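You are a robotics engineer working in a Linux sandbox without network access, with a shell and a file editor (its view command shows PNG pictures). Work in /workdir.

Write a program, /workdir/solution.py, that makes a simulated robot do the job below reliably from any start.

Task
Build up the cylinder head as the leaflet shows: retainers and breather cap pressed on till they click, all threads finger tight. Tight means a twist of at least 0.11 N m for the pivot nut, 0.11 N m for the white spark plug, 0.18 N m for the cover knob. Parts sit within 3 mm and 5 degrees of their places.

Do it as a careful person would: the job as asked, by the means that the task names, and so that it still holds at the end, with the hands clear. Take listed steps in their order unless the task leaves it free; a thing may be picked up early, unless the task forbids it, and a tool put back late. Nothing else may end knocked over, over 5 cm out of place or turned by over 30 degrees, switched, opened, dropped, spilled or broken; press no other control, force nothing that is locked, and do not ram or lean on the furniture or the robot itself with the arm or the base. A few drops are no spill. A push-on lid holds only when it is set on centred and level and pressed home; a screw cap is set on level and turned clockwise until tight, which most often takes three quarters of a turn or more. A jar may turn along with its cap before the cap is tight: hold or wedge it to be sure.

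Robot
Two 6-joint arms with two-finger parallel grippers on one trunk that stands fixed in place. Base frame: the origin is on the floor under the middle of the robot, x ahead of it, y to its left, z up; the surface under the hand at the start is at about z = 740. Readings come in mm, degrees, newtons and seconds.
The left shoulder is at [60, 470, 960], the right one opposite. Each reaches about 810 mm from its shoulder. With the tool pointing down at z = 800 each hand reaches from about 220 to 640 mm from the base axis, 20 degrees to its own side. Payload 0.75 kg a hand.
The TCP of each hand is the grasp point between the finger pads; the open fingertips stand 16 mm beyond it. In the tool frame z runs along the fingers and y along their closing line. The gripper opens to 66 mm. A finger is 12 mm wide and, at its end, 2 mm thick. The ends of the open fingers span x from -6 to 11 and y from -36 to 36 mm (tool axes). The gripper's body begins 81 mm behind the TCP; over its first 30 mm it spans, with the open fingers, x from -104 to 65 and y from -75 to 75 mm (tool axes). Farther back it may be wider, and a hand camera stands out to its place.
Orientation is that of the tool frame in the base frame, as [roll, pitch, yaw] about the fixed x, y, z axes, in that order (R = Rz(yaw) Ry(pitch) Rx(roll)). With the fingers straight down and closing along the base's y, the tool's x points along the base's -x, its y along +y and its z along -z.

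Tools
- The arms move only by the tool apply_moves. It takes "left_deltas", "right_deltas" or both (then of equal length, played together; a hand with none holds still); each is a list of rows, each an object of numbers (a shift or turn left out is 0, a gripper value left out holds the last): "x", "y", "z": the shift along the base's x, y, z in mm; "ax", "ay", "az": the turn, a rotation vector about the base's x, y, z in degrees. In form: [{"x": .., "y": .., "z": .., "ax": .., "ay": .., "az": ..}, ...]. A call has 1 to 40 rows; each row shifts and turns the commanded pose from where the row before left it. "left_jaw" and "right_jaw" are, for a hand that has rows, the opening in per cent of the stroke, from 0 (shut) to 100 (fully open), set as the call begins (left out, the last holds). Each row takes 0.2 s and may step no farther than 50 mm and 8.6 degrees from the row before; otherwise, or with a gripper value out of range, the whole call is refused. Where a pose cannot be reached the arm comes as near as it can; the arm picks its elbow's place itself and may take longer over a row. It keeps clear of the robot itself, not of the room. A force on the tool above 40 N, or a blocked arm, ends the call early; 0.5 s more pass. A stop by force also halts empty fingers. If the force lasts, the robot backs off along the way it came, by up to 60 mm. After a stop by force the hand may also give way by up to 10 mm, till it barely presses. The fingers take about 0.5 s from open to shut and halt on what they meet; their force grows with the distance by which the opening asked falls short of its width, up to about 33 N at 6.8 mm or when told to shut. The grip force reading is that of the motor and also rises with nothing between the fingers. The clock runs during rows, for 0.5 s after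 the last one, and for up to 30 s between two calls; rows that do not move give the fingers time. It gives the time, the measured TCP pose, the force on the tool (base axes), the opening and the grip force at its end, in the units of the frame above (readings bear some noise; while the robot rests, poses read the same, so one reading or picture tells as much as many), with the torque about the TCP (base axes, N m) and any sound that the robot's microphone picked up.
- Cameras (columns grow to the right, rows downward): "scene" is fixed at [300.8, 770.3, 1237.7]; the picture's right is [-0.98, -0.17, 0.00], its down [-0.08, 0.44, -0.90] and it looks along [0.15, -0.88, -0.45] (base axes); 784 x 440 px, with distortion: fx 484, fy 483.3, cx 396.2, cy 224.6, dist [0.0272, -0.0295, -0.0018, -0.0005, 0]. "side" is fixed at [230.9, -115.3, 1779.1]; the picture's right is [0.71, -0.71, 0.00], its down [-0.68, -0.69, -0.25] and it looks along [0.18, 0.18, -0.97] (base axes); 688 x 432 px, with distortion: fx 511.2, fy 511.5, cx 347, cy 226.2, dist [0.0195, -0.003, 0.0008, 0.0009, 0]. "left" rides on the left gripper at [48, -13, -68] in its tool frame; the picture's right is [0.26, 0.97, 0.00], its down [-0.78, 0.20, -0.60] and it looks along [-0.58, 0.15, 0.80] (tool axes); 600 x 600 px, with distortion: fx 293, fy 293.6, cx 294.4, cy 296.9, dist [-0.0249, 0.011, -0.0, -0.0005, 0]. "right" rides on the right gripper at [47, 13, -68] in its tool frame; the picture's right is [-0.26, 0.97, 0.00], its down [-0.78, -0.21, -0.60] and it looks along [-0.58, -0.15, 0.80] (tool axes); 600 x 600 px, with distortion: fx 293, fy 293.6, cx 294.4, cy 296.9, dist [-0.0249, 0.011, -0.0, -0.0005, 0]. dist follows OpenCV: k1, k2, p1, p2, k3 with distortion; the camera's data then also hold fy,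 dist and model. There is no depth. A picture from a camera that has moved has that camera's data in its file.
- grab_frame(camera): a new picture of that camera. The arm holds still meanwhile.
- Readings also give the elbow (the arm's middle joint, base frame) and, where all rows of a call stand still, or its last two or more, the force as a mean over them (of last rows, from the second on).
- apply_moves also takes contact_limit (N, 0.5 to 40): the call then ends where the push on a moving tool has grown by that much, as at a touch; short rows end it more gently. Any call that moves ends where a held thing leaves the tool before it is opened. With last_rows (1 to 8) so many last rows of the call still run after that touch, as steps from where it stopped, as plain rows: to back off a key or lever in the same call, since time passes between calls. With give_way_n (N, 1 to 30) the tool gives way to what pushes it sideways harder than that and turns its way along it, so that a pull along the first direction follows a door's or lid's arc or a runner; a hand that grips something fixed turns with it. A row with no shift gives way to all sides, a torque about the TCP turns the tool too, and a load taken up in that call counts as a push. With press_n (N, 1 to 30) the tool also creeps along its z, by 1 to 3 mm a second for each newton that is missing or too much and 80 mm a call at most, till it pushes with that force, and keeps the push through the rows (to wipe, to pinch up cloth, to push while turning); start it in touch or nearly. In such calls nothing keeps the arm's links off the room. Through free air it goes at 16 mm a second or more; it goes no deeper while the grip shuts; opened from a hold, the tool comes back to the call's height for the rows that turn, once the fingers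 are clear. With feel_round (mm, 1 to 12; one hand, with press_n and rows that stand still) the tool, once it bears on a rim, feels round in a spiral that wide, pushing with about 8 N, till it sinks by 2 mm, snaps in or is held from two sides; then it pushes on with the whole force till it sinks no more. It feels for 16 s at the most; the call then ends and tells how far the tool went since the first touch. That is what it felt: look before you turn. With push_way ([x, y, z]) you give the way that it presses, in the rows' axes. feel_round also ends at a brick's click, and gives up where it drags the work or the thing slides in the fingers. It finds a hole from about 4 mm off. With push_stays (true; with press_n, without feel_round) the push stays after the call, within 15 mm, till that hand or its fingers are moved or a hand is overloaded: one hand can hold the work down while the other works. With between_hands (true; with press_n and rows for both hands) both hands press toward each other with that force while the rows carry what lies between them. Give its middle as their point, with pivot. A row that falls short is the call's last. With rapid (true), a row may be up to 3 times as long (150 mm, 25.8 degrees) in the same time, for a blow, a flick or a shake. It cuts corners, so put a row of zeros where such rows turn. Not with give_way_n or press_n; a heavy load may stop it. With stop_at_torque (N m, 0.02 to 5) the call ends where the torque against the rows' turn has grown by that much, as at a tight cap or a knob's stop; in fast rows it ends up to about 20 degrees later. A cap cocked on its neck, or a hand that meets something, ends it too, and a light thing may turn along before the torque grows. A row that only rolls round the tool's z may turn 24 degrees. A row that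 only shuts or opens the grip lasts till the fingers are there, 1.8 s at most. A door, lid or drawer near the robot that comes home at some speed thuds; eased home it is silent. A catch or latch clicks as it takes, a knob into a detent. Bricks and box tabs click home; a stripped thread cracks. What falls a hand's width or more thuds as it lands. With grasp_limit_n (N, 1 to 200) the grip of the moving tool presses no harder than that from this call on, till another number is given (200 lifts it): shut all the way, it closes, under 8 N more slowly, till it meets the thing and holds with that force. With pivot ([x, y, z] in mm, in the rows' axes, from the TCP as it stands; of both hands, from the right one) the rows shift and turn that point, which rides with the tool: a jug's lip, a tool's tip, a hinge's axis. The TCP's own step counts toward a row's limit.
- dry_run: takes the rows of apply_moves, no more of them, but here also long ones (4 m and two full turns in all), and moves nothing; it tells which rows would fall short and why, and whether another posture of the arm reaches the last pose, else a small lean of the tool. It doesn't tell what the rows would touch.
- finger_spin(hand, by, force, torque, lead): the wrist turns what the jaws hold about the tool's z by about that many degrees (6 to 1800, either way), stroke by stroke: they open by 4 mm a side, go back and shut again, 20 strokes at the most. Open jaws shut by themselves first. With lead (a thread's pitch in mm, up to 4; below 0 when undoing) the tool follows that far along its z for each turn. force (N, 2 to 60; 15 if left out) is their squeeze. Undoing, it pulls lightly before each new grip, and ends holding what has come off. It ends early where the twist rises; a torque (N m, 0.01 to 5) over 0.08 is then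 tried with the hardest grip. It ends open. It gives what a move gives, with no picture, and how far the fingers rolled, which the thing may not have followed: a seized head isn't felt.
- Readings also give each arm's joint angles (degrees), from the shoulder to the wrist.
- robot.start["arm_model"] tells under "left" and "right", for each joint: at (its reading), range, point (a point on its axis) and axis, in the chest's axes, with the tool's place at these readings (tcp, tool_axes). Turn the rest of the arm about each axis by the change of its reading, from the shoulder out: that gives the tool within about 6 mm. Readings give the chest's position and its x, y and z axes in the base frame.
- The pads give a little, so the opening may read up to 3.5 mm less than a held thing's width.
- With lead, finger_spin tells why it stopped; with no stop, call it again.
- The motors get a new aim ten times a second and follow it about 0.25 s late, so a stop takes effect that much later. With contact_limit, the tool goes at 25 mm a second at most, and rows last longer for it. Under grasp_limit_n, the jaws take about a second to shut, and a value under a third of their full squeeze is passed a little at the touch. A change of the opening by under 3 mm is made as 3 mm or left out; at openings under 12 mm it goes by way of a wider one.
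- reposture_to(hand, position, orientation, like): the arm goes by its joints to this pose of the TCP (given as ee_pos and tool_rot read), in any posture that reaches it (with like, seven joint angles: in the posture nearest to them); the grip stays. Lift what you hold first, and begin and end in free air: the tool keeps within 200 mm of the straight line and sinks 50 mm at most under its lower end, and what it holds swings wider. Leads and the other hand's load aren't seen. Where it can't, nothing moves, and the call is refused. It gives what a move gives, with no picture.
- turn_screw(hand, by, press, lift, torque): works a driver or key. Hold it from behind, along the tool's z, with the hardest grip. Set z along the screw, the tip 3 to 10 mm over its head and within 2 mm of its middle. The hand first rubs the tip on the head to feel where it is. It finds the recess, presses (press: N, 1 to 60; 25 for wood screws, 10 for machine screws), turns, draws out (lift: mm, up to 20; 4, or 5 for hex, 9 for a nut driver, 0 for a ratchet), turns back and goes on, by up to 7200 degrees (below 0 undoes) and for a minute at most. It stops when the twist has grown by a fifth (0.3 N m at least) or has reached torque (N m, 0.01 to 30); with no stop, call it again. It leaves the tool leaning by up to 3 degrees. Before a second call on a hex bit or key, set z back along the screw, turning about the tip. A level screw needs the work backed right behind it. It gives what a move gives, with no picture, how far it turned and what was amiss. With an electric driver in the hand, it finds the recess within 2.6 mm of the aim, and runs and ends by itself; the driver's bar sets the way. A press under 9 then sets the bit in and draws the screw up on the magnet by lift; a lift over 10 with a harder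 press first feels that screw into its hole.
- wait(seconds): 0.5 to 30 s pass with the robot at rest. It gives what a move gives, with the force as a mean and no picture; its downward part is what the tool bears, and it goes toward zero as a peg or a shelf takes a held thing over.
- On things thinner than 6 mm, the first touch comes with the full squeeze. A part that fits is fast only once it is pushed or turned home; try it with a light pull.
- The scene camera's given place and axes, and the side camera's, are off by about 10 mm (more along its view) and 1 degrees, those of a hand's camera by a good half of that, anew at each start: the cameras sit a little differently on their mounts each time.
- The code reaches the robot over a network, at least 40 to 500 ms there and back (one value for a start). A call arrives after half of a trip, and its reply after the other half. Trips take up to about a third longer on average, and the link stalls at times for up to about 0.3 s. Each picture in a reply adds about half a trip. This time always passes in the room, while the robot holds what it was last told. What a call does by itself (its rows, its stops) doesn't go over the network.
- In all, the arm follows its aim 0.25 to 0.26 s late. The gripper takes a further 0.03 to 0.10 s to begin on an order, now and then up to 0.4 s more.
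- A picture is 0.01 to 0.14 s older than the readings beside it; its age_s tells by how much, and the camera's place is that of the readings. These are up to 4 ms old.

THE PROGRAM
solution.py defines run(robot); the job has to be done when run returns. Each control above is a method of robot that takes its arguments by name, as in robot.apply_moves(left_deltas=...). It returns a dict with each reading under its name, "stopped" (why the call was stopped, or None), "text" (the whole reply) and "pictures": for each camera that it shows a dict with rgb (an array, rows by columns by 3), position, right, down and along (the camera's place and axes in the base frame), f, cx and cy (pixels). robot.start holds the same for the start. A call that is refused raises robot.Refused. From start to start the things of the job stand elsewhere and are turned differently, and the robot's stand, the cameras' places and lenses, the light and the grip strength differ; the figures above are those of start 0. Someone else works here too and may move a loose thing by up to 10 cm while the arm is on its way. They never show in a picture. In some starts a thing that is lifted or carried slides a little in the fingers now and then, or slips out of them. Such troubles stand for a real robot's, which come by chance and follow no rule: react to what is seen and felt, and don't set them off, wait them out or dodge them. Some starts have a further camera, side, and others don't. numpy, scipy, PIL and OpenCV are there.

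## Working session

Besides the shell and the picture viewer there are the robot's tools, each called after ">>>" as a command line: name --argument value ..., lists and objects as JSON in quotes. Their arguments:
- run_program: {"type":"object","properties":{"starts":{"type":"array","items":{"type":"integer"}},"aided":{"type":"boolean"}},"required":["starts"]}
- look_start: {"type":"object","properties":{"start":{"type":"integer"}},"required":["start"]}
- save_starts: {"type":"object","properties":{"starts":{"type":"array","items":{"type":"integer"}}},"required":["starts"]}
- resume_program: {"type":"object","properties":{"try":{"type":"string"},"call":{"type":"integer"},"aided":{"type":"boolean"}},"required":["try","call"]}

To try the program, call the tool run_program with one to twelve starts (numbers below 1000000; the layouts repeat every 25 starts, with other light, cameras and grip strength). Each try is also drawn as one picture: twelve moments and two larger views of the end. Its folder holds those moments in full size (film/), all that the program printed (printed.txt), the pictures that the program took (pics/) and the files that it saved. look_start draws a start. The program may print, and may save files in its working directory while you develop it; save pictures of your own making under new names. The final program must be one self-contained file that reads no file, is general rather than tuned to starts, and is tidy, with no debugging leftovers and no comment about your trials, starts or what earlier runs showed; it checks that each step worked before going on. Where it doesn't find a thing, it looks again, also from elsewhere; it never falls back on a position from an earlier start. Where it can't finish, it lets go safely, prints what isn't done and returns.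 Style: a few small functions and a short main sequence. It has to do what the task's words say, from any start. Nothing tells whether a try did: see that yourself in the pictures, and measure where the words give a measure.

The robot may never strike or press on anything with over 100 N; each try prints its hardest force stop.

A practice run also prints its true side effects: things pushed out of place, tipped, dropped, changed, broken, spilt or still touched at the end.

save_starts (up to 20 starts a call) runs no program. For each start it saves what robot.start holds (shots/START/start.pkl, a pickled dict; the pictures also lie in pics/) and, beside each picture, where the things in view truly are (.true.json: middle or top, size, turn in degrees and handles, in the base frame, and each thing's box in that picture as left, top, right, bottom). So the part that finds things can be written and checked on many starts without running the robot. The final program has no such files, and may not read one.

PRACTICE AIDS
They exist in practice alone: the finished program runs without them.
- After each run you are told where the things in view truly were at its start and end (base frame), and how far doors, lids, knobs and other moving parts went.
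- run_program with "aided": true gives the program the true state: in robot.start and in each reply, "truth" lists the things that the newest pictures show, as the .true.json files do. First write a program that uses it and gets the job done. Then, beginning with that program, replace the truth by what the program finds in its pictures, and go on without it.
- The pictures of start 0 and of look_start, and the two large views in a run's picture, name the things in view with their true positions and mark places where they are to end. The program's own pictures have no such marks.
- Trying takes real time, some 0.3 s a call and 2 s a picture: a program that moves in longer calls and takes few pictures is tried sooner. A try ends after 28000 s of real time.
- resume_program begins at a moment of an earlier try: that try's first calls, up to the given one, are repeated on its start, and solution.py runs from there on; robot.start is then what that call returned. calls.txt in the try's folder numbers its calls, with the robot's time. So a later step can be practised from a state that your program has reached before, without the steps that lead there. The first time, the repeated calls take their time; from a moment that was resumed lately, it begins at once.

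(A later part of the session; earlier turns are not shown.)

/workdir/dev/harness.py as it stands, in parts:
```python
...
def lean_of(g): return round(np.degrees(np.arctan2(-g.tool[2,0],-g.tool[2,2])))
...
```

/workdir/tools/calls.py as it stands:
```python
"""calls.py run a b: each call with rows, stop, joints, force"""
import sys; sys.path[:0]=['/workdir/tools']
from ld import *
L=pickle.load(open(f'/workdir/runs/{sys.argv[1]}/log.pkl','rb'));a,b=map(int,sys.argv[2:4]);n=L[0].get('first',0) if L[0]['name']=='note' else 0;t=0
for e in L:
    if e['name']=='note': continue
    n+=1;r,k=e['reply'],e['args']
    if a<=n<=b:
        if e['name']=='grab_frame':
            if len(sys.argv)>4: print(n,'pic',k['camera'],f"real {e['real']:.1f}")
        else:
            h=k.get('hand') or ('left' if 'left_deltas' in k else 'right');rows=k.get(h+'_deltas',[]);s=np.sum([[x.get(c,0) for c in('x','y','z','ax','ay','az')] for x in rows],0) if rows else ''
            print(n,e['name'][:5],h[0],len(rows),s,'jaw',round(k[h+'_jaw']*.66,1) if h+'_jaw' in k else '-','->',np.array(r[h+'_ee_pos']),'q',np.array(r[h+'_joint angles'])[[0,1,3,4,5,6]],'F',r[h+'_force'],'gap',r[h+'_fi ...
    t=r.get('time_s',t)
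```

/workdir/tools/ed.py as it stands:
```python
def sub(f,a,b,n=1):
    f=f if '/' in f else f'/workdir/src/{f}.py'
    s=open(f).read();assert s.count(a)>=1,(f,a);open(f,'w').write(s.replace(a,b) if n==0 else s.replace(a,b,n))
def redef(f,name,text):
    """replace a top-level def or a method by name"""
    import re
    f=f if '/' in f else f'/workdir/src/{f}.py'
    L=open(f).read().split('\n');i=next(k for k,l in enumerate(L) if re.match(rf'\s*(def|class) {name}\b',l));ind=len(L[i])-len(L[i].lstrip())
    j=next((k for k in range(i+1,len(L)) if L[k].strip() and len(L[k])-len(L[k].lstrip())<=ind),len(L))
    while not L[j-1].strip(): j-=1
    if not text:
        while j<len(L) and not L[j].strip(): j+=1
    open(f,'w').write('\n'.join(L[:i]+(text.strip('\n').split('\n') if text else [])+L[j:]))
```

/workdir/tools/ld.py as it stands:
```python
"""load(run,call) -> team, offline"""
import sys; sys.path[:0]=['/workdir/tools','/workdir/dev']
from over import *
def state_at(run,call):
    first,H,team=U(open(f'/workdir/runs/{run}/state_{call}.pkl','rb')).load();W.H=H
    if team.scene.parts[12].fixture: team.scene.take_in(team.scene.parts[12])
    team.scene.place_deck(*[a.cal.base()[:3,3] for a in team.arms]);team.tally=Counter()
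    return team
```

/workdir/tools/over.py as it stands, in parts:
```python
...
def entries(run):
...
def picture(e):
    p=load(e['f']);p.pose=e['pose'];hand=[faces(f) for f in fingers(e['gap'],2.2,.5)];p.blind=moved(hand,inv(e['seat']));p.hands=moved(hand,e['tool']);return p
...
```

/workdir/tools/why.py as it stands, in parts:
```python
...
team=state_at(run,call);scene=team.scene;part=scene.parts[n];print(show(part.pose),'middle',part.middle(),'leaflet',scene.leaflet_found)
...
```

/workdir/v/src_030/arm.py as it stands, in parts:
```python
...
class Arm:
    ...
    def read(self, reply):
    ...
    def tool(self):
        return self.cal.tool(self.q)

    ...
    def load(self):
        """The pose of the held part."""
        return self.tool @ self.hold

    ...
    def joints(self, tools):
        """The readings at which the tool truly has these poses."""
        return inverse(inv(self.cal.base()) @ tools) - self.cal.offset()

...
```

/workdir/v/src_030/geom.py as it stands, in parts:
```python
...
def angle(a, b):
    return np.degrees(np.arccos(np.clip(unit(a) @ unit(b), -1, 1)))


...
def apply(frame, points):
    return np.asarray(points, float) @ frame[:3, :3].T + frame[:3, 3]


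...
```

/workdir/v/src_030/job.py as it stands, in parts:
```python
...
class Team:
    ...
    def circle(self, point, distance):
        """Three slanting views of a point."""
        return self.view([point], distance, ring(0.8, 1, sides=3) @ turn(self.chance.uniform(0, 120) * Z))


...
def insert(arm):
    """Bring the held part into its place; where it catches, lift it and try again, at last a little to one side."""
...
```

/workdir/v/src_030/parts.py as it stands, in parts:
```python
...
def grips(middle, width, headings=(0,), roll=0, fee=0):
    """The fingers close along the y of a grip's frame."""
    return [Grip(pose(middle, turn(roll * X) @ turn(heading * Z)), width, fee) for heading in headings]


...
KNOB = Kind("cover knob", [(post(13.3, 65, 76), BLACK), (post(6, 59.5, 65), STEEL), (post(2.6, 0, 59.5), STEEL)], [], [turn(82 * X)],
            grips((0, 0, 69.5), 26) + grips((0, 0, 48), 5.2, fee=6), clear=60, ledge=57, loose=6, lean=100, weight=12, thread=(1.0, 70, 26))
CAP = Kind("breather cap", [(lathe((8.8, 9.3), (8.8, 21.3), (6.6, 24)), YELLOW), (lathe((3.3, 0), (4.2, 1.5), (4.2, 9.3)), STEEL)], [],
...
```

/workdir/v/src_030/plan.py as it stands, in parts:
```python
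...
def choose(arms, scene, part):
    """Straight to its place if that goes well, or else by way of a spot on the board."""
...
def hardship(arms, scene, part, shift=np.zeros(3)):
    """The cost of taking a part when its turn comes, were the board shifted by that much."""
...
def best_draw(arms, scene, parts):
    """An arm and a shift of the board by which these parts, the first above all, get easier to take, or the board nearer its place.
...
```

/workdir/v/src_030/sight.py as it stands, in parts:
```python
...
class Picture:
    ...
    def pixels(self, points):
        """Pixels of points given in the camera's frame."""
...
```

View /workdir/runs/030_start181/film.png

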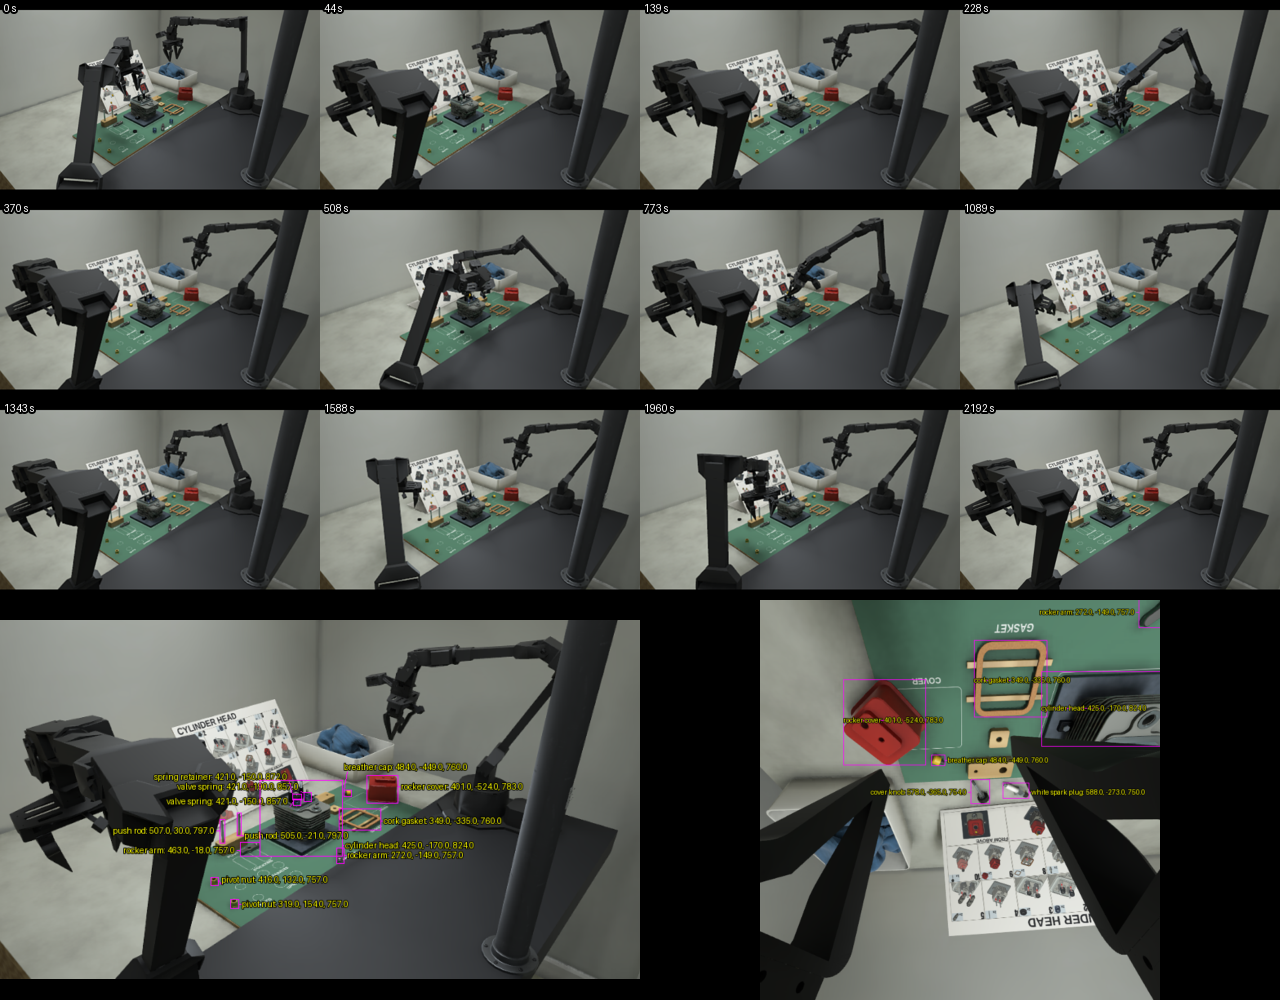

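```bash
cd /workdir && sed -n 1,62p src/kin.py; python3 - <<'E'
import pickle
s=pickle.load(open('/workdir/shots/6/start.pkl','rb'))
m=s['arm_model']['right'];print({k:(v if k in('range','at') else None) for k,v in m.items()})
E
```

```text
from world import *

# ---------------------------------------------------------------- the arms' build

UPPER, FORE, HAND, BEND = 305.86, 300.0, 199.7, 11.236
LIMITS = np.array([(-170, 170), (-100, 66), (16, 170), (-165, 165), (10, 121), (-170, 170)])
DOWN = np.diag([-1.0, 1, -1])
STROKE = 66.0
FINGER_TIP = np.array([(-1.32, -0.1, 14.7), (8.43, 0.04, 15), (8.28, 1.9, 15), (-1.3, 1.9, 14.7)])
FINGER_ROOT = np.array([(-13.83, 3.4, -20), (15.03, 3.85, -20), (15.3, 17.28, -20), (-13.8, 17.3, -20)])


def forward(q):
    """The tool's pose, from the shoulder, at these joint angles."""
    waist = turn(q[0] * Z)
    fore = waist @ turn((q[1] + q[2]) * Y)
    tool = fore @ turn(q[3] * Z) @ turn(q[4] * Y) @ turn(q[5] * Z)
    return pose(UPPER * waist @ turn((q[1] + BEND) * Y) @ Z + FORE * fore @ Z + HAND * tool @ Z, tool)


def inverse(tool):
    """Joint angles for poses from the shoulder; beyond reach the elbow is dead straight, which is past its limit."""
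    x, y, z = np.moveaxis(tool[..., :3, 3] - HAND * tool[..., :3, 2], -1, 0)
    elbow = np.arccos(np.clip((x * x + y * y + z * z - UPPER ** 2 - FORE ** 2) / (2 * UPPER * FORE), -1, 1))
    waist, upper = np.arctan2(y, x), np.arctan2(np.hypot(x, y), z) - np.arctan2(FORE * np.sin(elbow), UPPER + FORE * np.cos(elbow))
    m = Rotation.from_euler("yz", np.stack([upper + elbow, waist], -1)).inv().as_matrix() @ tool[..., :3, :3]
    wrist = np.arctan2(m[..., 1, 2], m[..., 0, 2]), np.arccos(m[..., 2, 2].clip(-1, 1)), np.arctan2(m[..., 2, 1], -m[..., 2, 0])
    return np.degrees(np.stack([waist, upper, elbow, *wrist], -1)) + (0, -BEND, BEND, 0, 0, 0)


def allowed(q, margin=0):
    margin = margin * np.array([1, 0.5, 1, 1, 1, 1])
    return ((LIMITS[:, 0] + margin < q) & (q < LIMITS[:, 1] - margin)).all(-1)


def fingers(gap, length=1.0, margin=0.0):
    """Corners of both fingers; `length` 1 reaches 35 mm back from the tips."""
    corners = np.vstack([FINGER_TIP, FINGER_TIP + length * (FINGER_ROOT - FINGER_TIP)])
    corners = corners + margin * np.array([(-1, -1, 1), (1, -1, 1), (1, 1, 1), (-1, 1, 1)] * 2)
    return [(corners + gap / 2 * Y) * (1, s, 1) for s in (1, -1)]


def finger_outline(gap):
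    pairs = ((0, 4), (0, 1), (2, 6))
    return Shape([], lines=[finger[[a, b]] for finger in fingers(gap, 0.9) for a, b in pairs], step=1.0)


class Calibration:
    """Kalman filter of what one arm's readings leave out.

    State: the work's place and turn (4), the camera's seat (6), steady (6) and passing (6) joint errors.
    """

    PRIOR = np.r_[25, 25, 3, 3, 5, 5, 8, 0.7, 0.7, 0.7, 1.5, 1, 1, 3, 2.5, 4, np.zeros(6)]
    PLAY = np.array([0.1, 0.12, 0.12, 0.25, 0.25, 0.3])

    def __init__(self, work, mount):
        self.work, self.mount, self.q = work, mount, None
        self.state, self.spread = np.zeros(22), np.diag(self.PRIOR ** 2)

    def base(self, state=None):
        """The shoulder's pose in the work frame."""
{'at': [22.69, 6.42, 0.0, 89.48, -0.07, 85.25, 22.51], 'range': [[-175.0, 175.0], [-104.0, 70.0], [0.0, 0.0], [2.0, 178.0], [-175.0, 175.0], [-105.0, 126.0], [-175.0, 175.0]], 'point': None, 'axis': None, 'slides': None, 'tcp': None, 'tool_axes': None}
```

```bash
cd /workdir; for r in runs/02[6-9]_* runs/030_*; do n=$(grep -c "no hand can take" $r/log.txt); [ "$n" != 0 ] && echo $r $n; done; grep -h "does not lie as was\|not under the hand" runs/02[7-9]_*/log.txt runs/030_*/log.txt | wc -l
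```

```text
runs/026_start84 1
runs/027_start110 1
runs/028_start125 1
runs/028_start129 11
runs/030_start181 11
runs/030_start193 7
82
```

```bash
cd /workdir && cat > /tmp/q1.py <<'E'
import pickle,glob,numpy as np
for f in sorted(glob.glob('/workdir/runs/0[0-2]*/calls.txt'))[-1:]: print(open(f).read()[:600])
best=[]
for f in sorted(glob.glob('/workdir/runs/02[5-9]*/log.pkl')+glob.glob('/workdir/runs/030*/log.pkl')):
    try: L=pickle.load(open(f,'rb'))
    except Exception as e: continue
    L=L['log'] if isinstance(L,dict) else L
    m=0;txt=set()
    for e in L:
        if e['name']=='note': continue
        r=e['reply']
        for s in('left','right'):
            if s+'_joint angles' in r: m=max(m,r[s+'_joint angles'][1])
        if r.get('stopped') and 'torque' not in r['stopped'] and 'force' not in r['stopped'] and 'left the' not in r['stopped']: txt.add(r['stopped'][:150])
    print(f.split('/')[3],m,txt)
E
python3 /tmp/q1.py | cut -c1-300 | awk '$2>63 || NF>3'
```

```text
1 1.5 s reposture_to
2 2.2 s reposture_to
3 2.3 s grab_frame
4 3.8 s grab_frame
5 9.7 s apply_moves
6 11.7 s apply_moves
7 11.8 s grab_frame
8 15.7 s apply_moves
9 15.8 s grab_frame
10 19.4 s apply_moves
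11 19.5 s grab_frame
12 23.0 s apply_moves
13 23.1 s grab_frame
14 27.8 s apply_moves
15 30.7 s apply_moves
16 30.7 s grab_frame
17 33.8 s apply_moves
18 33.9 s grab_frame
19 37.3 s apply_moves
20 37.4 s grab_frame
21 40.1 s apply_moves
22 40.2 s grab_frame
23 42.4 s apply_moves
24 42.5 s grab_frame
25 73.1 s apply_moves
26 73.1 s grab_frame
27 75.8 s apply_moves
28 75.8 s grab_frame
29 77.1 s
025_start50 49.2 {'stopped in row 3 (left hand): the arm was blocked; the commanded pose is now the measured one'}
025_start54 45.8 {'stopped in row 2 (right hand): the arm was blocked; the commanded pose is now the measured one'}
026_start75 63.4 set()
026_start77 63.6 set()
027_start107 63.7 set()
027_start113 63.5 set()
027_start114 64.9 set()
027_start117 63.4 set()
027_start118 64.1 set()
028_start140 63.8 set()
028_start141 64.7 set()
028_start145 68.6 set()
028_start147 66.2 set()
028_start148 64.1 set()
028_start149 65.5 set()
029_start154 65.4 set()
029_start159 66.1 set()
029_start160 63.5 set()
029_start163 63.3 set()
029_start165 63.6 set()
029_start168 63.9 set()
029_start171 65.6 set()
030_start182 63.5 set()
030_start184 64.7 set()
030_start187 64.2 set()
030_start188 63.6 set()
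030_start189 63.4 set()
030_start192 65.9 set()
```

```bash
cd /workdir && for s in 182 192; do echo "#### $s"; grep -v "gauge\|lower\|watch\|twist\|near" runs/030_start$s/log.txt | awk '/== knob/{f=1} f' | cut -c1-210; done
```

```text
#### 182
726 == knob#13 placed=False t=1270 real=3329 cpu=203
726  plan knob right cost 32 lean -72 w 26.0 gap 38.6 final True tilt 30
730 !! SETBACK knob the cover knob does not lie as was thought F [-10.0, -6.6, 2.6] T [-0.12, 0.11, -0.02] gap 38.3   
732 == knob#13 placed=False t=1292 real=3359 cpu=206
738 search
738     knob [151.4 -13.3  -7.6] tilt 79.6 yaw 125 0.33
738 == knob#13 placed=False t=1306 real=3386 cpu=210
738  plan knob right cost 36 lean -63 w 26.0 gap 39.98179126374416 final True tilt 37
740  confirm [151.3 -14.1  -7.6] tilt 79.6 yaw 125 0.33 |true [174. -44.  -1.] err [-1.5 -0.9  0.2] yaw -56 tilt 81
747 == knob#13 placed=False t=1325 real=3421 cpu=214
749 !! SETBACK knob stopped in row 3 (right hand): the held thing left the tool; the commanded pose is now the measured one F [3.9, 1.1, -0.8] T [0.06, 0.19, -0.02] gap 0.0   
750 == knob#13 placed=False t=1330 real=3432 cpu=215
751 == knob#13 placed=False t=1332 real=3433 cpu=215
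757 search
757     knob [ 80.9 -19.8  11. ] tilt 85.9 yaw -146 0.36
757 == knob#13 placed=False t=1343 real=3454 cpu=219
757  plan knob right cost 69 lean 117 w 5.2 gap 17.2 final False tilt 53
761  confirm [ 80.5 -31.5  13.4] tilt 93.3 yaw 39 0.36 |true [113.   4.   4.] err [ -2.9 -11.7   7.1] yaw 34 tilt 90
761  plan knob right cost 68 lean -126 w 26.0 gap 40.37432420656043 final False tilt 47
763  confirm [ 84.5 -24.2  10.4] tilt 89.2 yaw -155 0.36 |true [113.   4.   4.] err [ 2.8 -6.6  6.9] yaw 34 tilt 90
770 !! SETBACK knob the fingers did not close on the cover knob F [0.4, 0.1, 3.1] T [0.1, 0.19, -0.02] gap 0.0   
773 == knob#13 placed=False t=1379 real=3516 cpu=227
773  plan knob right cost 60 lean -117 w 26.0 gap 38.6 final False tilt 40
776  confirm [111.8 -38.3   4.4] tilt 90.8 yaw 65 0.38 |true [127.  -4.   3.] err [1.  0.  0.8] yaw 63 tilt 90
776  plan knob right cost 241 lean 144 w 5.2 gap 25.881864093752196 final False tilt 52
778  confirm [111.4 -39.3   4.6] tilt 91.3 yaw 65 0.38 |true [127.  -4.   3.] err [ 0.9 -1.1  0.8] yaw 63 tilt 90
787 == knob#13 placed=False t=1408 real=3574 cpu=236
791 !! SETBACK knob stopped in row 4 (right hand): the force on the tool passed its limit at 40 N (the readings are from after the F [2.2, -1.1, 0.3] T [-0.35, -0.06, -0.15] gap 4.6   
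792 == knob#13 placed=False t=1418 real=3646 cpu=236
804  aside [  10.6 -356.6    4.1] tilt 82.0 yaw 60 0.38 |true [  29. -322.    9.] err [ 0.6 -2.1  0.4] yaw 26 tilt 81
804 == knob#13 placed=False t=1432 real=3690 cpu=238
804  plan knob right cost 20 lean 54 w 26.0 gap 38.129006727063235 final True tilt 31
806  confirm [  13.5 -356.9    2.5] tilt 79.3 yaw -116 0.35 |true [  29. -322.    9.] err [ 0.6 -1.2  0.6] yaw 24 tilt 81
815 == knob#13 placed=False t=1451 real=3727 cpu=241
848  inspect 0.79 True [ 19.8  -0.8 116.1] tilt 1.9 yaw -30 |true [ 18.  -1. 154.] err [0.6 0.7 0.1] yaw -86 tilt 0
848 == knob#13 placed=True t=1485 real=3869 cpu=247
848  stroke right 240 lean 0 [  41.9   45.    41.1    1.2   95.  -120.2] [ 41.3  45.2  40.9   1.2  95.2 119.2]
897   snug [ 15.1   4.4 181.4] roll -77.0 F [-11.1, -10.7, 0.2] T [0.09, -0.01, 0.45] gap 25.5   |true [ 18.   0. 148.] err [-0.1 -0.1  0.4] yaw -124 tilt 0
900  tight [ 17.8  -0.1 109.3] tilt 0.5 yaw -30 0.90 |true [ 18.   0. 148.] err [-0.3 -0.4 -0.7] yaw -140 tilt 0
900 == cap#14 placed=False t=1646 real=4438 cpu=251
900  plan cap right cost 38 lean -72 w 17.5 gap 31.412851939684796 final True tilt 17
902  confirm [ 155.2 -150.8   -1.5] tilt 88.5 yaw -63 0.59 |true [ 150. -140.   -1.] err [-0.2 -0.1 -0.2] yaw 26 tilt 90
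909 == cap#14 placed=False t=1667 real=4477 cpu=256
931   caught [ 43.1  -1.9 192.2] roll -58.7 F [3.4, 1.6, 11.6] T [0.01, -0.04, 0.0] gap 16.5   [ 44.   -1.1 170. ]
955   caught [ 42.3   1.9 194. ] roll -56.3 F [-6.3, -6.6, 10.6] T [-0.17, 0.32, 0.13] gap 16.5   [ 44.6   1.7 172.2]
979   caught [ 43.2   1.9 194.3] roll -56.5 F [-3.6, -5.4, 9.9] T [-0.15, 0.32, 0.09] gap 16.5   [ 45.6   1.4 172.5]
1003   caught [ 43.9   2.  194. ] roll -56.9 F [-5.9, -7.0, 11.5] T [-0.12, 0.36, 0.15] gap 16.5   [ 46.3   1.4 172.2]
1030   caught [ 42.3   1.7 194.1] roll -56.6 F [2.0, -1.3, 10.4] T [-0.01, 0.06, 0.04] gap 16.5   [ 44.5   1.1 172.4]
1054   caught [ 41.7   2.  195. ] roll -53.8 F [-7.7, -6.9, 13.6] T [-0.2, 0.44, 0.13] gap 16.5   [ 44.4   1.6 173.3]
1078   caught [ 42.6   1.4 194.7] roll -55.4 F [-8.0, -7.7, 12.8] T [-0.07, 0.41, 0.08] gap 16.5   [ 45.1   0.9 172.8]
1081 !! SETBACK cap the breather cap does not go in F [-0.7, 1.6, 0.4] T [0.18, -0.01, -0.02] gap 16.5   
1082 == cap#14 placed=False t=1795 real=5194 cpu=273
1125  inspect 0.95 True [ 46.7   0.1 159. ] tilt 1.4 yaw -61 |true [ 47.   0. 171.] err [-0.2 -0.2  0. ] yaw 37 tilt 0
1125 == cap#14 placed=True t=1848 real=5372 cpu=280
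1138   press [ 45.1   0.  188. ] roll 48.1 F [1.5, -0.1, 13.7] T [0.05, -0.25, -0.04] gap 0.0   12
1139   press [ 46.6  -0.1 187.7] roll 48.0 F [-2.6, 1.1, 17.2] T [0.09, 0.04, 0.08] gap 0.0  snap 17
1141 == cap#14 placed=True t=1873 real=5439 cpu=282
1142 END t=1878 real=5448 not done: []
#### 192
787 == knob#13 placed=False t=1413 real=3833 cpu=249
787  plan knob right cost 18 lean -63 w 26.0 gap 38.00859144976559 final True tilt 24
790  confirm [  26.5 -146.6   14.2] tilt 90.6 yaw -111 0.20 |true [  13. -183.   15.] err [-0.   0.9 -1.2] yaw 4 tilt 92
790  plan knob right cost 18 lean -63 w 26.0 gap 38.00859144976559 final True tilt 28
792  confirm [  26.6 -146.6   14.1] tilt 90.5 yaw -111 0.20 |true [  13. -183.   15.] err [-0.1  0.9 -1.2] yaw 4 tilt 92
801 == knob#13 placed=False t=1435 real=3882 cpu=253
826   caught [ 19.2   0.9 233. ] roll 96.6 F [0.6, -1.0, 3.8] T [-0.11, 0.06, 0.08] gap 25.9   [ 20.1   0.  167.4]
859   caught [ 16.8   0.1 181.3] roll 80.8 F [1.5, 2.0, 5.3] T [-0.12, 0.13, -0.05] gap 25.9   [ 18.6  -5.7 115.7]
871   caught [ 19.5   1.2 233.1] roll 98.4 F [1.8, 1.4, 3.9] T [-0.11, 0.05, 0.04] gap 25.7   [ 20.1   0.7 167.4]
880   caught [ 19.9   0.3 233.5] roll 97.3 F [2.1, 2.2, 1.8] T [-0.08, 0.16, 0.05] gap 25.7   [ 21.    0.1 167.7]
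907   caught [ 17.    0.5 181.9] roll 80.1 F [-0.9, -2.2, 8.4] T [-0.05, 0.09, -0.07] gap 25.9   [ 18.2  -5.8 116. ]
909 !! SETBACK knob stopped in row 5 (right hand): the force on the tool passed its limit at 40 N (the readings are from after the F [8.3, 10.9, -3.4] T [0.03, -0.16, -0.06] gap 25.7   
910 == knob#13 placed=False t=1530 real=4277 cpu=267
915 !! SETBACK knob stopped in row 6 (right hand): the force on the tool passed its limit at 40 N (the readings are from after the F [0.2, 2.5, -11.1] T [0.03, -0.24, -0.2] gap 25.9   
916 == knob#13 placed=False t=1539 real=4319 cpu=267
924 !! SETBACK knob stopped in row 2 (right hand): the held thing left the tool; the commanded pose is now the measured one F [0.2, 1.1, -3.9] T [-0.03, -0.02, -0.1] gap 0.0   
926 == knob#13 placed=False t=1554 real=4378 cpu=269
927 == knob#13 placed=False t=1555 real=4379 cpu=269
934  inspect 0.88 True [ 18.5   1.  114.7] tilt 0.7 yaw -0 |true [ 18.   0. 154.] err [ 0.3  0.6 -1.3] yaw -15 tilt 0
934 == knob#13 placed=True t=1581 real=4421 cpu=273
934  stroke left 240 lean 0 [ -43.    31.5   65.2   -6.8   83.  -164. ] [-43.5  32.5  63.5  -6.8  83.7  75.5]
977   snug [ 17.8  -1.3 181.7] roll -119.4 F [-4.1, 2.9, 0.8] T [0.12, 0.16, 0.31] gap 25.4   |true [ 18.   0. 148.] err [0.6 0.5 0.4] yaw -22 tilt 0
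980  tight [ 18.5   0.5 107.9] tilt 0.7 yaw -0 0.79 |true [ 18.   0. 148.] err [ 0.2  0.2 -2.1] yaw -31 tilt 0
980 == cap#14 placed=False t=1731 real=4960 cpu=276
980  plan cap right cost 62 lean -63 w 17.5 gap 26.559858205021985 final False tilt 32
983  confirm [ 156.9 -116.2   -1.7] tilt 88.3 yaw -12 0.59 |true [ 146. -114.   -1.] err [-0.8  0.4 -0.3] yaw 78 tilt 90
990 == cap#14 placed=False t=1754 real=5016 cpu=281
999  aside [ -54.4 -286.3    8.8] tilt 90.0 yaw 106 0.59 |true [ -59. -277.    9.] err [-1.5  1.1 -0.2] yaw 124 tilt 91
999 == cap#14 placed=False t=1768 real=5063 cpu=282
999  plan cap left cost 28 lean -54 w 17.5 gap 29.600000000000005 final True tilt 36
1002  confirm [ -53.7 -288.2    8.4] tilt 88.1 yaw -59 0.53 |true [ -59. -277.    9.] err [-1.  -0.9 -0.2] yaw 121 tilt 90
1002  plan cap left cost 28 lean -45 w 17.5 gap 29.51340253196409 final True tilt 43
1004  confirm [ -53.6 -288.1    8.4] tilt 88.2 yaw -59 0.53 |true [ -59. -277.    9.] err [-0.9 -0.9 -0.2] yaw 121 tilt 90
1013 == cap#14 placed=False t=1794 real=5126 cpu=287
1036 END t=1833 real=5255 not done: []
```

```bash
cd /workdir && python3 - <<'E'
import sys; sys.path.insert(0,'tools')
from ed import *
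sub('kin','(-100, 66)','(-100, 70)')
sub('parts','grips((0, 0, 69.5), 26) + grips((0, 0, 48), 5.2, fee=6), clear=60,','grips((0, 0, 69.5), 26) + grips((0, 0, 48), 5.2, fee=6) + grips((0, 0, 24), 5.2, fee=40),\n            clear=60,')
E
cat >> tools/why.py <<'E'
t=time.time();print('hardship',hardship(team.arms,scene,part),time.time()-t)
t=time.time();arm,shift=best_draw(team.arms,scene,[part]);print('draw',arm and arm.side,shift,hardship(team.arms,scene,part,shift),time.time()-t)
try:
    t=time.time();plan=choose(team.arms,scene,part);tool=plan.start@plan.grasp.tool
    print(plan.arm.side,f'cost {plan.cost:.0f} lean {lean_of(plan.grasp)} tilt {angle(tool[:3,2],-Z):.0f} pad {apply(plan.grasp.hold,PAD)} fee {plan.grasp.fee:.0f} final {plan.ends.final} {time.time()-t:.1f}s',plan.arm.joints(tool))
except Setback as e: print(e)
E
export OMP_NUM_THREADS=1; cd tools; (python3 why.py 030_start181 125 2 > /tmp/a.txt 2>&1 & python3 why.py 030_start193 904 13 > /tmp/b.txt 2>&1; wait); tail -n +15 /tmp/a.txt; tail -n +15 /tmp/b.txt
```

```text
left base [-363.4  645.2  210.7] dist 712.6841214118147
 n 64080 tilt<65 22176 spare ok 3994 max spare 73.12439758047287 tilt<80 75.79000686015524
 strain finite 1162 10.588416222947332
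 body 162 hover 878 touch 238 finger 436 floor 71
   strain 159 body 12.0 24.0 touch 0.7 fin 3.0 tilt 45 z [ 0.3 -0.6 -0.7] q [-35.7  69.   43.9 -31.   30.6  52.9]
   strain 159 body 12.0 24.0 touch 0.7 fin 4.5 tilt 45 z [ 0.3 -0.6 -0.7] q [-35.7  69.   43.9 -31.   30.6  52.9]
   strain 159 body 12.0 24.0 touch 1.5 fin 3.0 tilt 45 z [ 0.3 -0.6 -0.7] q [-35.6  68.3  45.  -31.4  30.3  53.4]
   strain 159 body 12.0 24.0 touch 2.3 fin 4.5 tilt 45 z [ 0.3 -0.6 -0.7] q [-35.6  68.3  45.  -31.4  30.3  53.4]
   strain 13 body 9.0 24.0 touch 1.5 fin 1.5 tilt 54 z [ 0.4 -0.7 -0.6] q [-34.6  66.4  54.4 -62.6  23.1  84.6]
   strain 13 body 9.0 24.0 touch 1.9 fin 4.5 tilt 54 z [ 0.4 -0.7 -0.6] q [-34.6  66.4  54.4 -62.6  23.1  84.6]
right base [-362.3 -305.4  210.6] dist 750.1303623478697
 n 64080 tilt<65 22176 spare ok 1942 max spare 36.41752259626924 tilt<80 39.868635375018016
 strain finite 0 None
hardship 19.71086978898977 0.13487720489501953
draw None [0. 0. 0.] 19.71086978898977 3.7213311195373535
left cost 36 lean 54 tilt 54 pad [-1.8  0.   7.6] fee 3 final True 2.0s [-34.7  67.   53.4 -61.8  23.2  83.7]
left base [-383.2  470.6  210. ] dist 712.1654433660217
 n 128304 tilt<65 37274 spare ok 8626 max spare 88.8045625316472 tilt<80 91.37931376343477
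 strain finite 2860 4.847624817412554
 body 68 hover 840 touch 802 finger 713 floor 572
   strain 8 body 7.5 24.0 touch 0.0 fin 4.5 tilt 49 z [ 0.3 -0.7 -0.7] q [-34.2  65.1  52.5 -53.9  29.9  15.7]
   strain 8 body 7.5 24.0 touch 0.0 fin 3.0 tilt 49 z [ 0.3 -0.7 -0.7] q [-34.2  65.1  52.5 -53.9  29.9  15.7]
   strain 8 body 6.1 24.0 touch -1.5 fin 1.5 tilt 49 z [ 0.3 -0.7 -0.7] q [-34.3  65.7  51.7 -53.5  30.   15.2]
   strain 10 body 5.0 22.2 touch -1.5 fin 3.0 tilt 56 z [ 0.2 -0.8 -0.6] q [-32.3  66.9  52.6 -67.9  33.7  36.5]
   strain 10 body 5.0 22.2 touch 0.0 fin 3.0 tilt 56 z [ 0.2 -0.8 -0.6] q [-32.3  66.9  52.6 -67.9  33.7  36.5]
   strain 10 body 4.5 20.9 touch -1.5 fin 3.0 tilt 56 z [ 0.2 -0.8 -0.6] q [-32.4  67.4  51.7 -67.5  33.7  35.9]
right base [-404.9 -469.2  212.4] dist 730.3966140956708
 n 128304 tilt<65 37274 spare ok 5834 max spare 57.48684241379942 tilt<80 60.80719459057434
 strain finite 1410 7.381594561799156
 body 4 hover 172 touch 253 finger 239 floor 110
   strain 159 body -14.3 3.0 touch 0.6 fin 0.0 tilt 52 z [ 0.5  0.6 -0.6] q [34.1 69.2 45.5 44.2 25.4 80.1]
   strain 172 body -16.5 12.0 touch 1.5 fin 4.5 tilt 53 z [ 0.6  0.5 -0.6] q [38.1 66.8 50.5  9.5 13.3  9.1]
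   strain 172 body -16.5 12.0 touch 1.9 fin 6.7 tilt 53 z [ 0.6  0.5 -0.6] q [38.1 66.8 50.5  9.5 13.3  9.1]
   strain 159 body -18.0 7.5 touch 1.5 fin 4.5 tilt 47 z [ 0.6  0.4 -0.7] q [  40.3   68.4   44.3  -16.5   24.7 -146. ]
   strain 159 body -18.0 7.5 touch 2.0 fin 5.4 tilt 47 z [ 0.6  0.4 -0.7] q [  40.3   68.4   44.3  -16.5   24.7 -146. ]
   strain 161 body -34.1 -7.8 touch -1.5 fin 3.0 tilt 59 z [ 0.5  0.7 -0.5] q [ 34.9  68.3  51.6  78.2  22.7 -10.5]
hardship 67.99827488353789 0.2597365379333496
draw right [-26.8 -29.7   0. ] 29.2473056785295 5.2760772705078125
left cost 114 lean 126 tilt 38 pad [-3.6  0.  21.4] fee 64 final False 2.6s [-36.7  67.2  42.2 -25.8  37.3  -3. ]
```

```bash
cd /workdir && cat > tools/mv.py <<'E'
"""where did someone move things: jumps in truth of lying parts"""
import pickle,glob,sys,numpy as np
for f in sorted(sum([glob.glob(f'/workdir/runs/{r}_*/log.pkl') for r in sys.argv[1:]],[])):
    L=pickle.load(open(f,'rb'));L=L['log'] if isinstance(L,dict) else L
    seen={};n=0;out=[]
    for e in L:
        if e['name']=='note': continue
        n+=1;t=e['reply'].get('truth')
        if e['name']!='grab_frame' or not t: continue
        t=t['things'] if isinstance(t,dict) else t
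        names=[x['name'] for x in t]
        for x in t:
            if x['name'] in('cover knob','breather cap','white spark plug'):
                c=np.array(x['centre']);p=seen.get(x['name'])
                if p is not None and c[2]<770 and p[1][2]<770 and np.hypot(*(c-p[1])[:2])>8 and x['name']=='cover knob': out.append(f"{p[0]}-{n} {p[1]}->{c}")
                seen[x['name']]=(n,c)
    print(f.split('/')[3],out)
E
python3 tools/mv.py 030 | cut -c1-400
```

```text
030_start176 ['31-39 [ 581. -227.  755.]->[ 549. -248.  755.]']
030_start178 []
030_start181 []
030_start182 ['769-776 [567. -95. 754.]->[ 581. -103.  753.]']
030_start184 []
030_start187 []
030_start188 []
030_start189 ['33-40 [ 569. -306.  759.]->[ 534. -331.  759.]']
030_start192 []
030_start193 ['892-895 [563.  22. 760.]->[604.   0. 754.]']
```

```bash
cd /workdir && cat tools/over.py | cut -c1-250
```

```text
"""over.py run crop scale cols calls...: pictures with the model drawn (crop round the pads; suffix n = no overlay) -> v/a.png"""
import sys; sys.path[:0]=['/workdir/tools','/workdir/dev']
from replay import load,glob,json,pickle
from harness import *
FIX=fixtures()
def draw(p,shape,frame,im,sc,col=(0,0,255)):
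    _,uv,_,_=p.outline(shape,frame)
    for u,v in uv: cv2.circle(im,(int((u+.5)*sc),int((v+.5)*sc)),0,col,-1)
def entries(run):
    run=run if '/' in run else '/workdir/runs/'+run
    L=pickle.load(open(f'{run}/log.pkl','rb'));fs=[f for f in sorted(glob.glob(run+'/pics/*.png'),key=lambda f:int(f.split('/')[-1].split('_')[0])) if '/000_' not in f]
    first=L[0].get('first',0) if L[0]['name']=='note' else 0
    out={};n=first;k=0;G=sum(e['name']=='grab_frame' for e in L);fs=fs[len(fs)-G:]
    for e in L:
        if e['name']!='note': n+=1
        if e['name']=='grab_frame': cur=out[n]=dict(f=fs[k],truth=e['reply'].get('truth'));k+=1
        elif e['name']=='note' and e.get('call') in out: out[e['call']].update(e)
    return out
def picture(e):
    p=load(e['f']);p.pose=e['pose'];hand=[faces(f) for f in fingers(e['gap'],2.2,.5)];p.blind=moved(hand,inv(e['seat']));p.hands=moved(hand,e['tool']);return p
if __name__=='__main__':
    run,crop,sc,cols=sys.argv[1:5];crop,sc,cols=int(crop),float(sc),int(cols);EE={};ims=[]
    for a in sys.argv[5:]:
        if ':' in a: run,a=a.split(':')
        E=EE[run]=EE.get(run) or entries(run);e=E[int(a.rstrip('n'))];p=picture(e)
        im=cv2.resize((255*(p.rgb[:,:,::-1]/255.)**.65).astype(np.uint8),None,fx=sc,fy=sc,interpolation=cv2.INTER_CUBIC)
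        if a[-1]!='n':
            draw(p,FIX,inv(e['pose']),im,sc,(0,255,0))
            for name,f in e['parts']: draw(p,KINDS[name].shape,inv(e['pose'])@f,im,sc,(255,255,0))
            if e['held']: draw(p,KINDS[e['held']].shape,inv(e['seat'])@e['hold'],im,sc)
        c=p.pixels(apply(inv(e['seat']),(apply(e['hold'],KINDS[e['held']].middle)+PAD)/2 if e['held'] else PAD+20*Z));u,v=np.clip(c-crop/2,0,600-crop)
        im=im[int(v*sc):int(v*sc)+int(crop*sc),int(u*sc):int(u*sc)+int(crop*sc)][::-1,::-1].copy();cv2.putText(im,a,(4,14),0,.5,(0,255,255));ims.append(im)
    ims+=[ims[0]*0]*(-len(ims)%cols);cv2.imwrite('/workdir/v/a.png',np.vstack([np.hstack(ims[k:k+cols]) for k in range(0,len(ims),cols)]))
```

```bash
cd /workdir/tools && cat > tub.py <<'E'
from over import *
ims=[]
for run,calls in (('030_start193',(18,20,22)),('030_start181',(18,20,22))):
    E=entries(run);ks=[k for k in sorted(E) if k<25 and 'pose' in E[k]]
    sc=[]
    for k in ks:
        p=picture(E[k]);c=apply(inv(p.pose),np.array([200.,-480,40]));sc.append((angle(c,Z),k))
    for _,k in sorted(sc)[:2]:
        e=E[k];p=picture(e);im=(255*(p.rgb[:,:,::-1]/255.)**.65).astype(np.uint8).copy();p.blind=[]
        for z,col in((-10,(0,0,255)),(85,(0,255,255))):
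            pts=np.array([(x,y,z) for x in np.arange(90,411,4) for y in(-685,-435)]+[(x,y,z) for y in np.arange(-685,-434,4) for x in(90,410)],float)
            c=apply(inv(p.pose),pts);c=c[(c[:,2]>20)&(angle(c,Z)<55)]
            for u,v in p.pixels(c): cv2.circle(im,(int(u),int(v)),1,col,-1)
        cv2.putText(im,f'{run}:{k}',(4,14),0,.5,(0,255,255));ims.append(im)
cv2.imwrite('/workdir/v/a.png',np.vstack([np.hstack(ims[:2]),np.hstack(ims[2:])])[::1,::1])
E
python3 tub.py; python3 calls.py 030_start193 1152 1157 | cut -c1-250
```

```text
1152 apply l 14 [-217.6  283.    69.8   -1.4    5.4   37.5] jaw - -> [ 313.1  424.2 1008. ] q [ 10.3 -25.1 125.1   0.   69.8   0. ] F [6.4, -1.7, 2.0] gap 66.0 dt 13.8/24.1  
1153 apply r 26 [ 374.4   35.8 -193.4   21.9  -32.3 -108.3] jaw 66.0 -> [ 689.8 -404.5  829.2] q [ 12.1  49.8  61.9 -28.6  45.7 134.4] F [-14.1, -6.0, 15.8] gap 64.9 dt 6.1/45.5  
1155 apply r 2 [  6.8 -12.8  27.2   0.   -2.1  -0.5] jaw - -> [ 690.2 -404.6  828.8] q [ 12.   49.8  61.9 -28.2  45.4 134.5] F [6.6, 1.5, 0.4] gap 65.3 dt 1.9/56.8  
1156 repos r 0  jaw - -> [ 690.2 -404.6  828.8] q [ 12.   49.8  61.9 -28.2  45.4 134.4] F [5.5, 1.0, -0.9] gap 65.4 dt 0.8/23.9  
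1157 apply r 3 [-23.    8.5  36.3   0.1  -0.1   0. ] jaw - -> [ 668.7 -398.5  860.3] q [ 13.2  43.1  68.3 -28.4  46.6 135.4] F [13.9, 2.3, -3.1] gap 65.7 dt 10.3/238.5  
```

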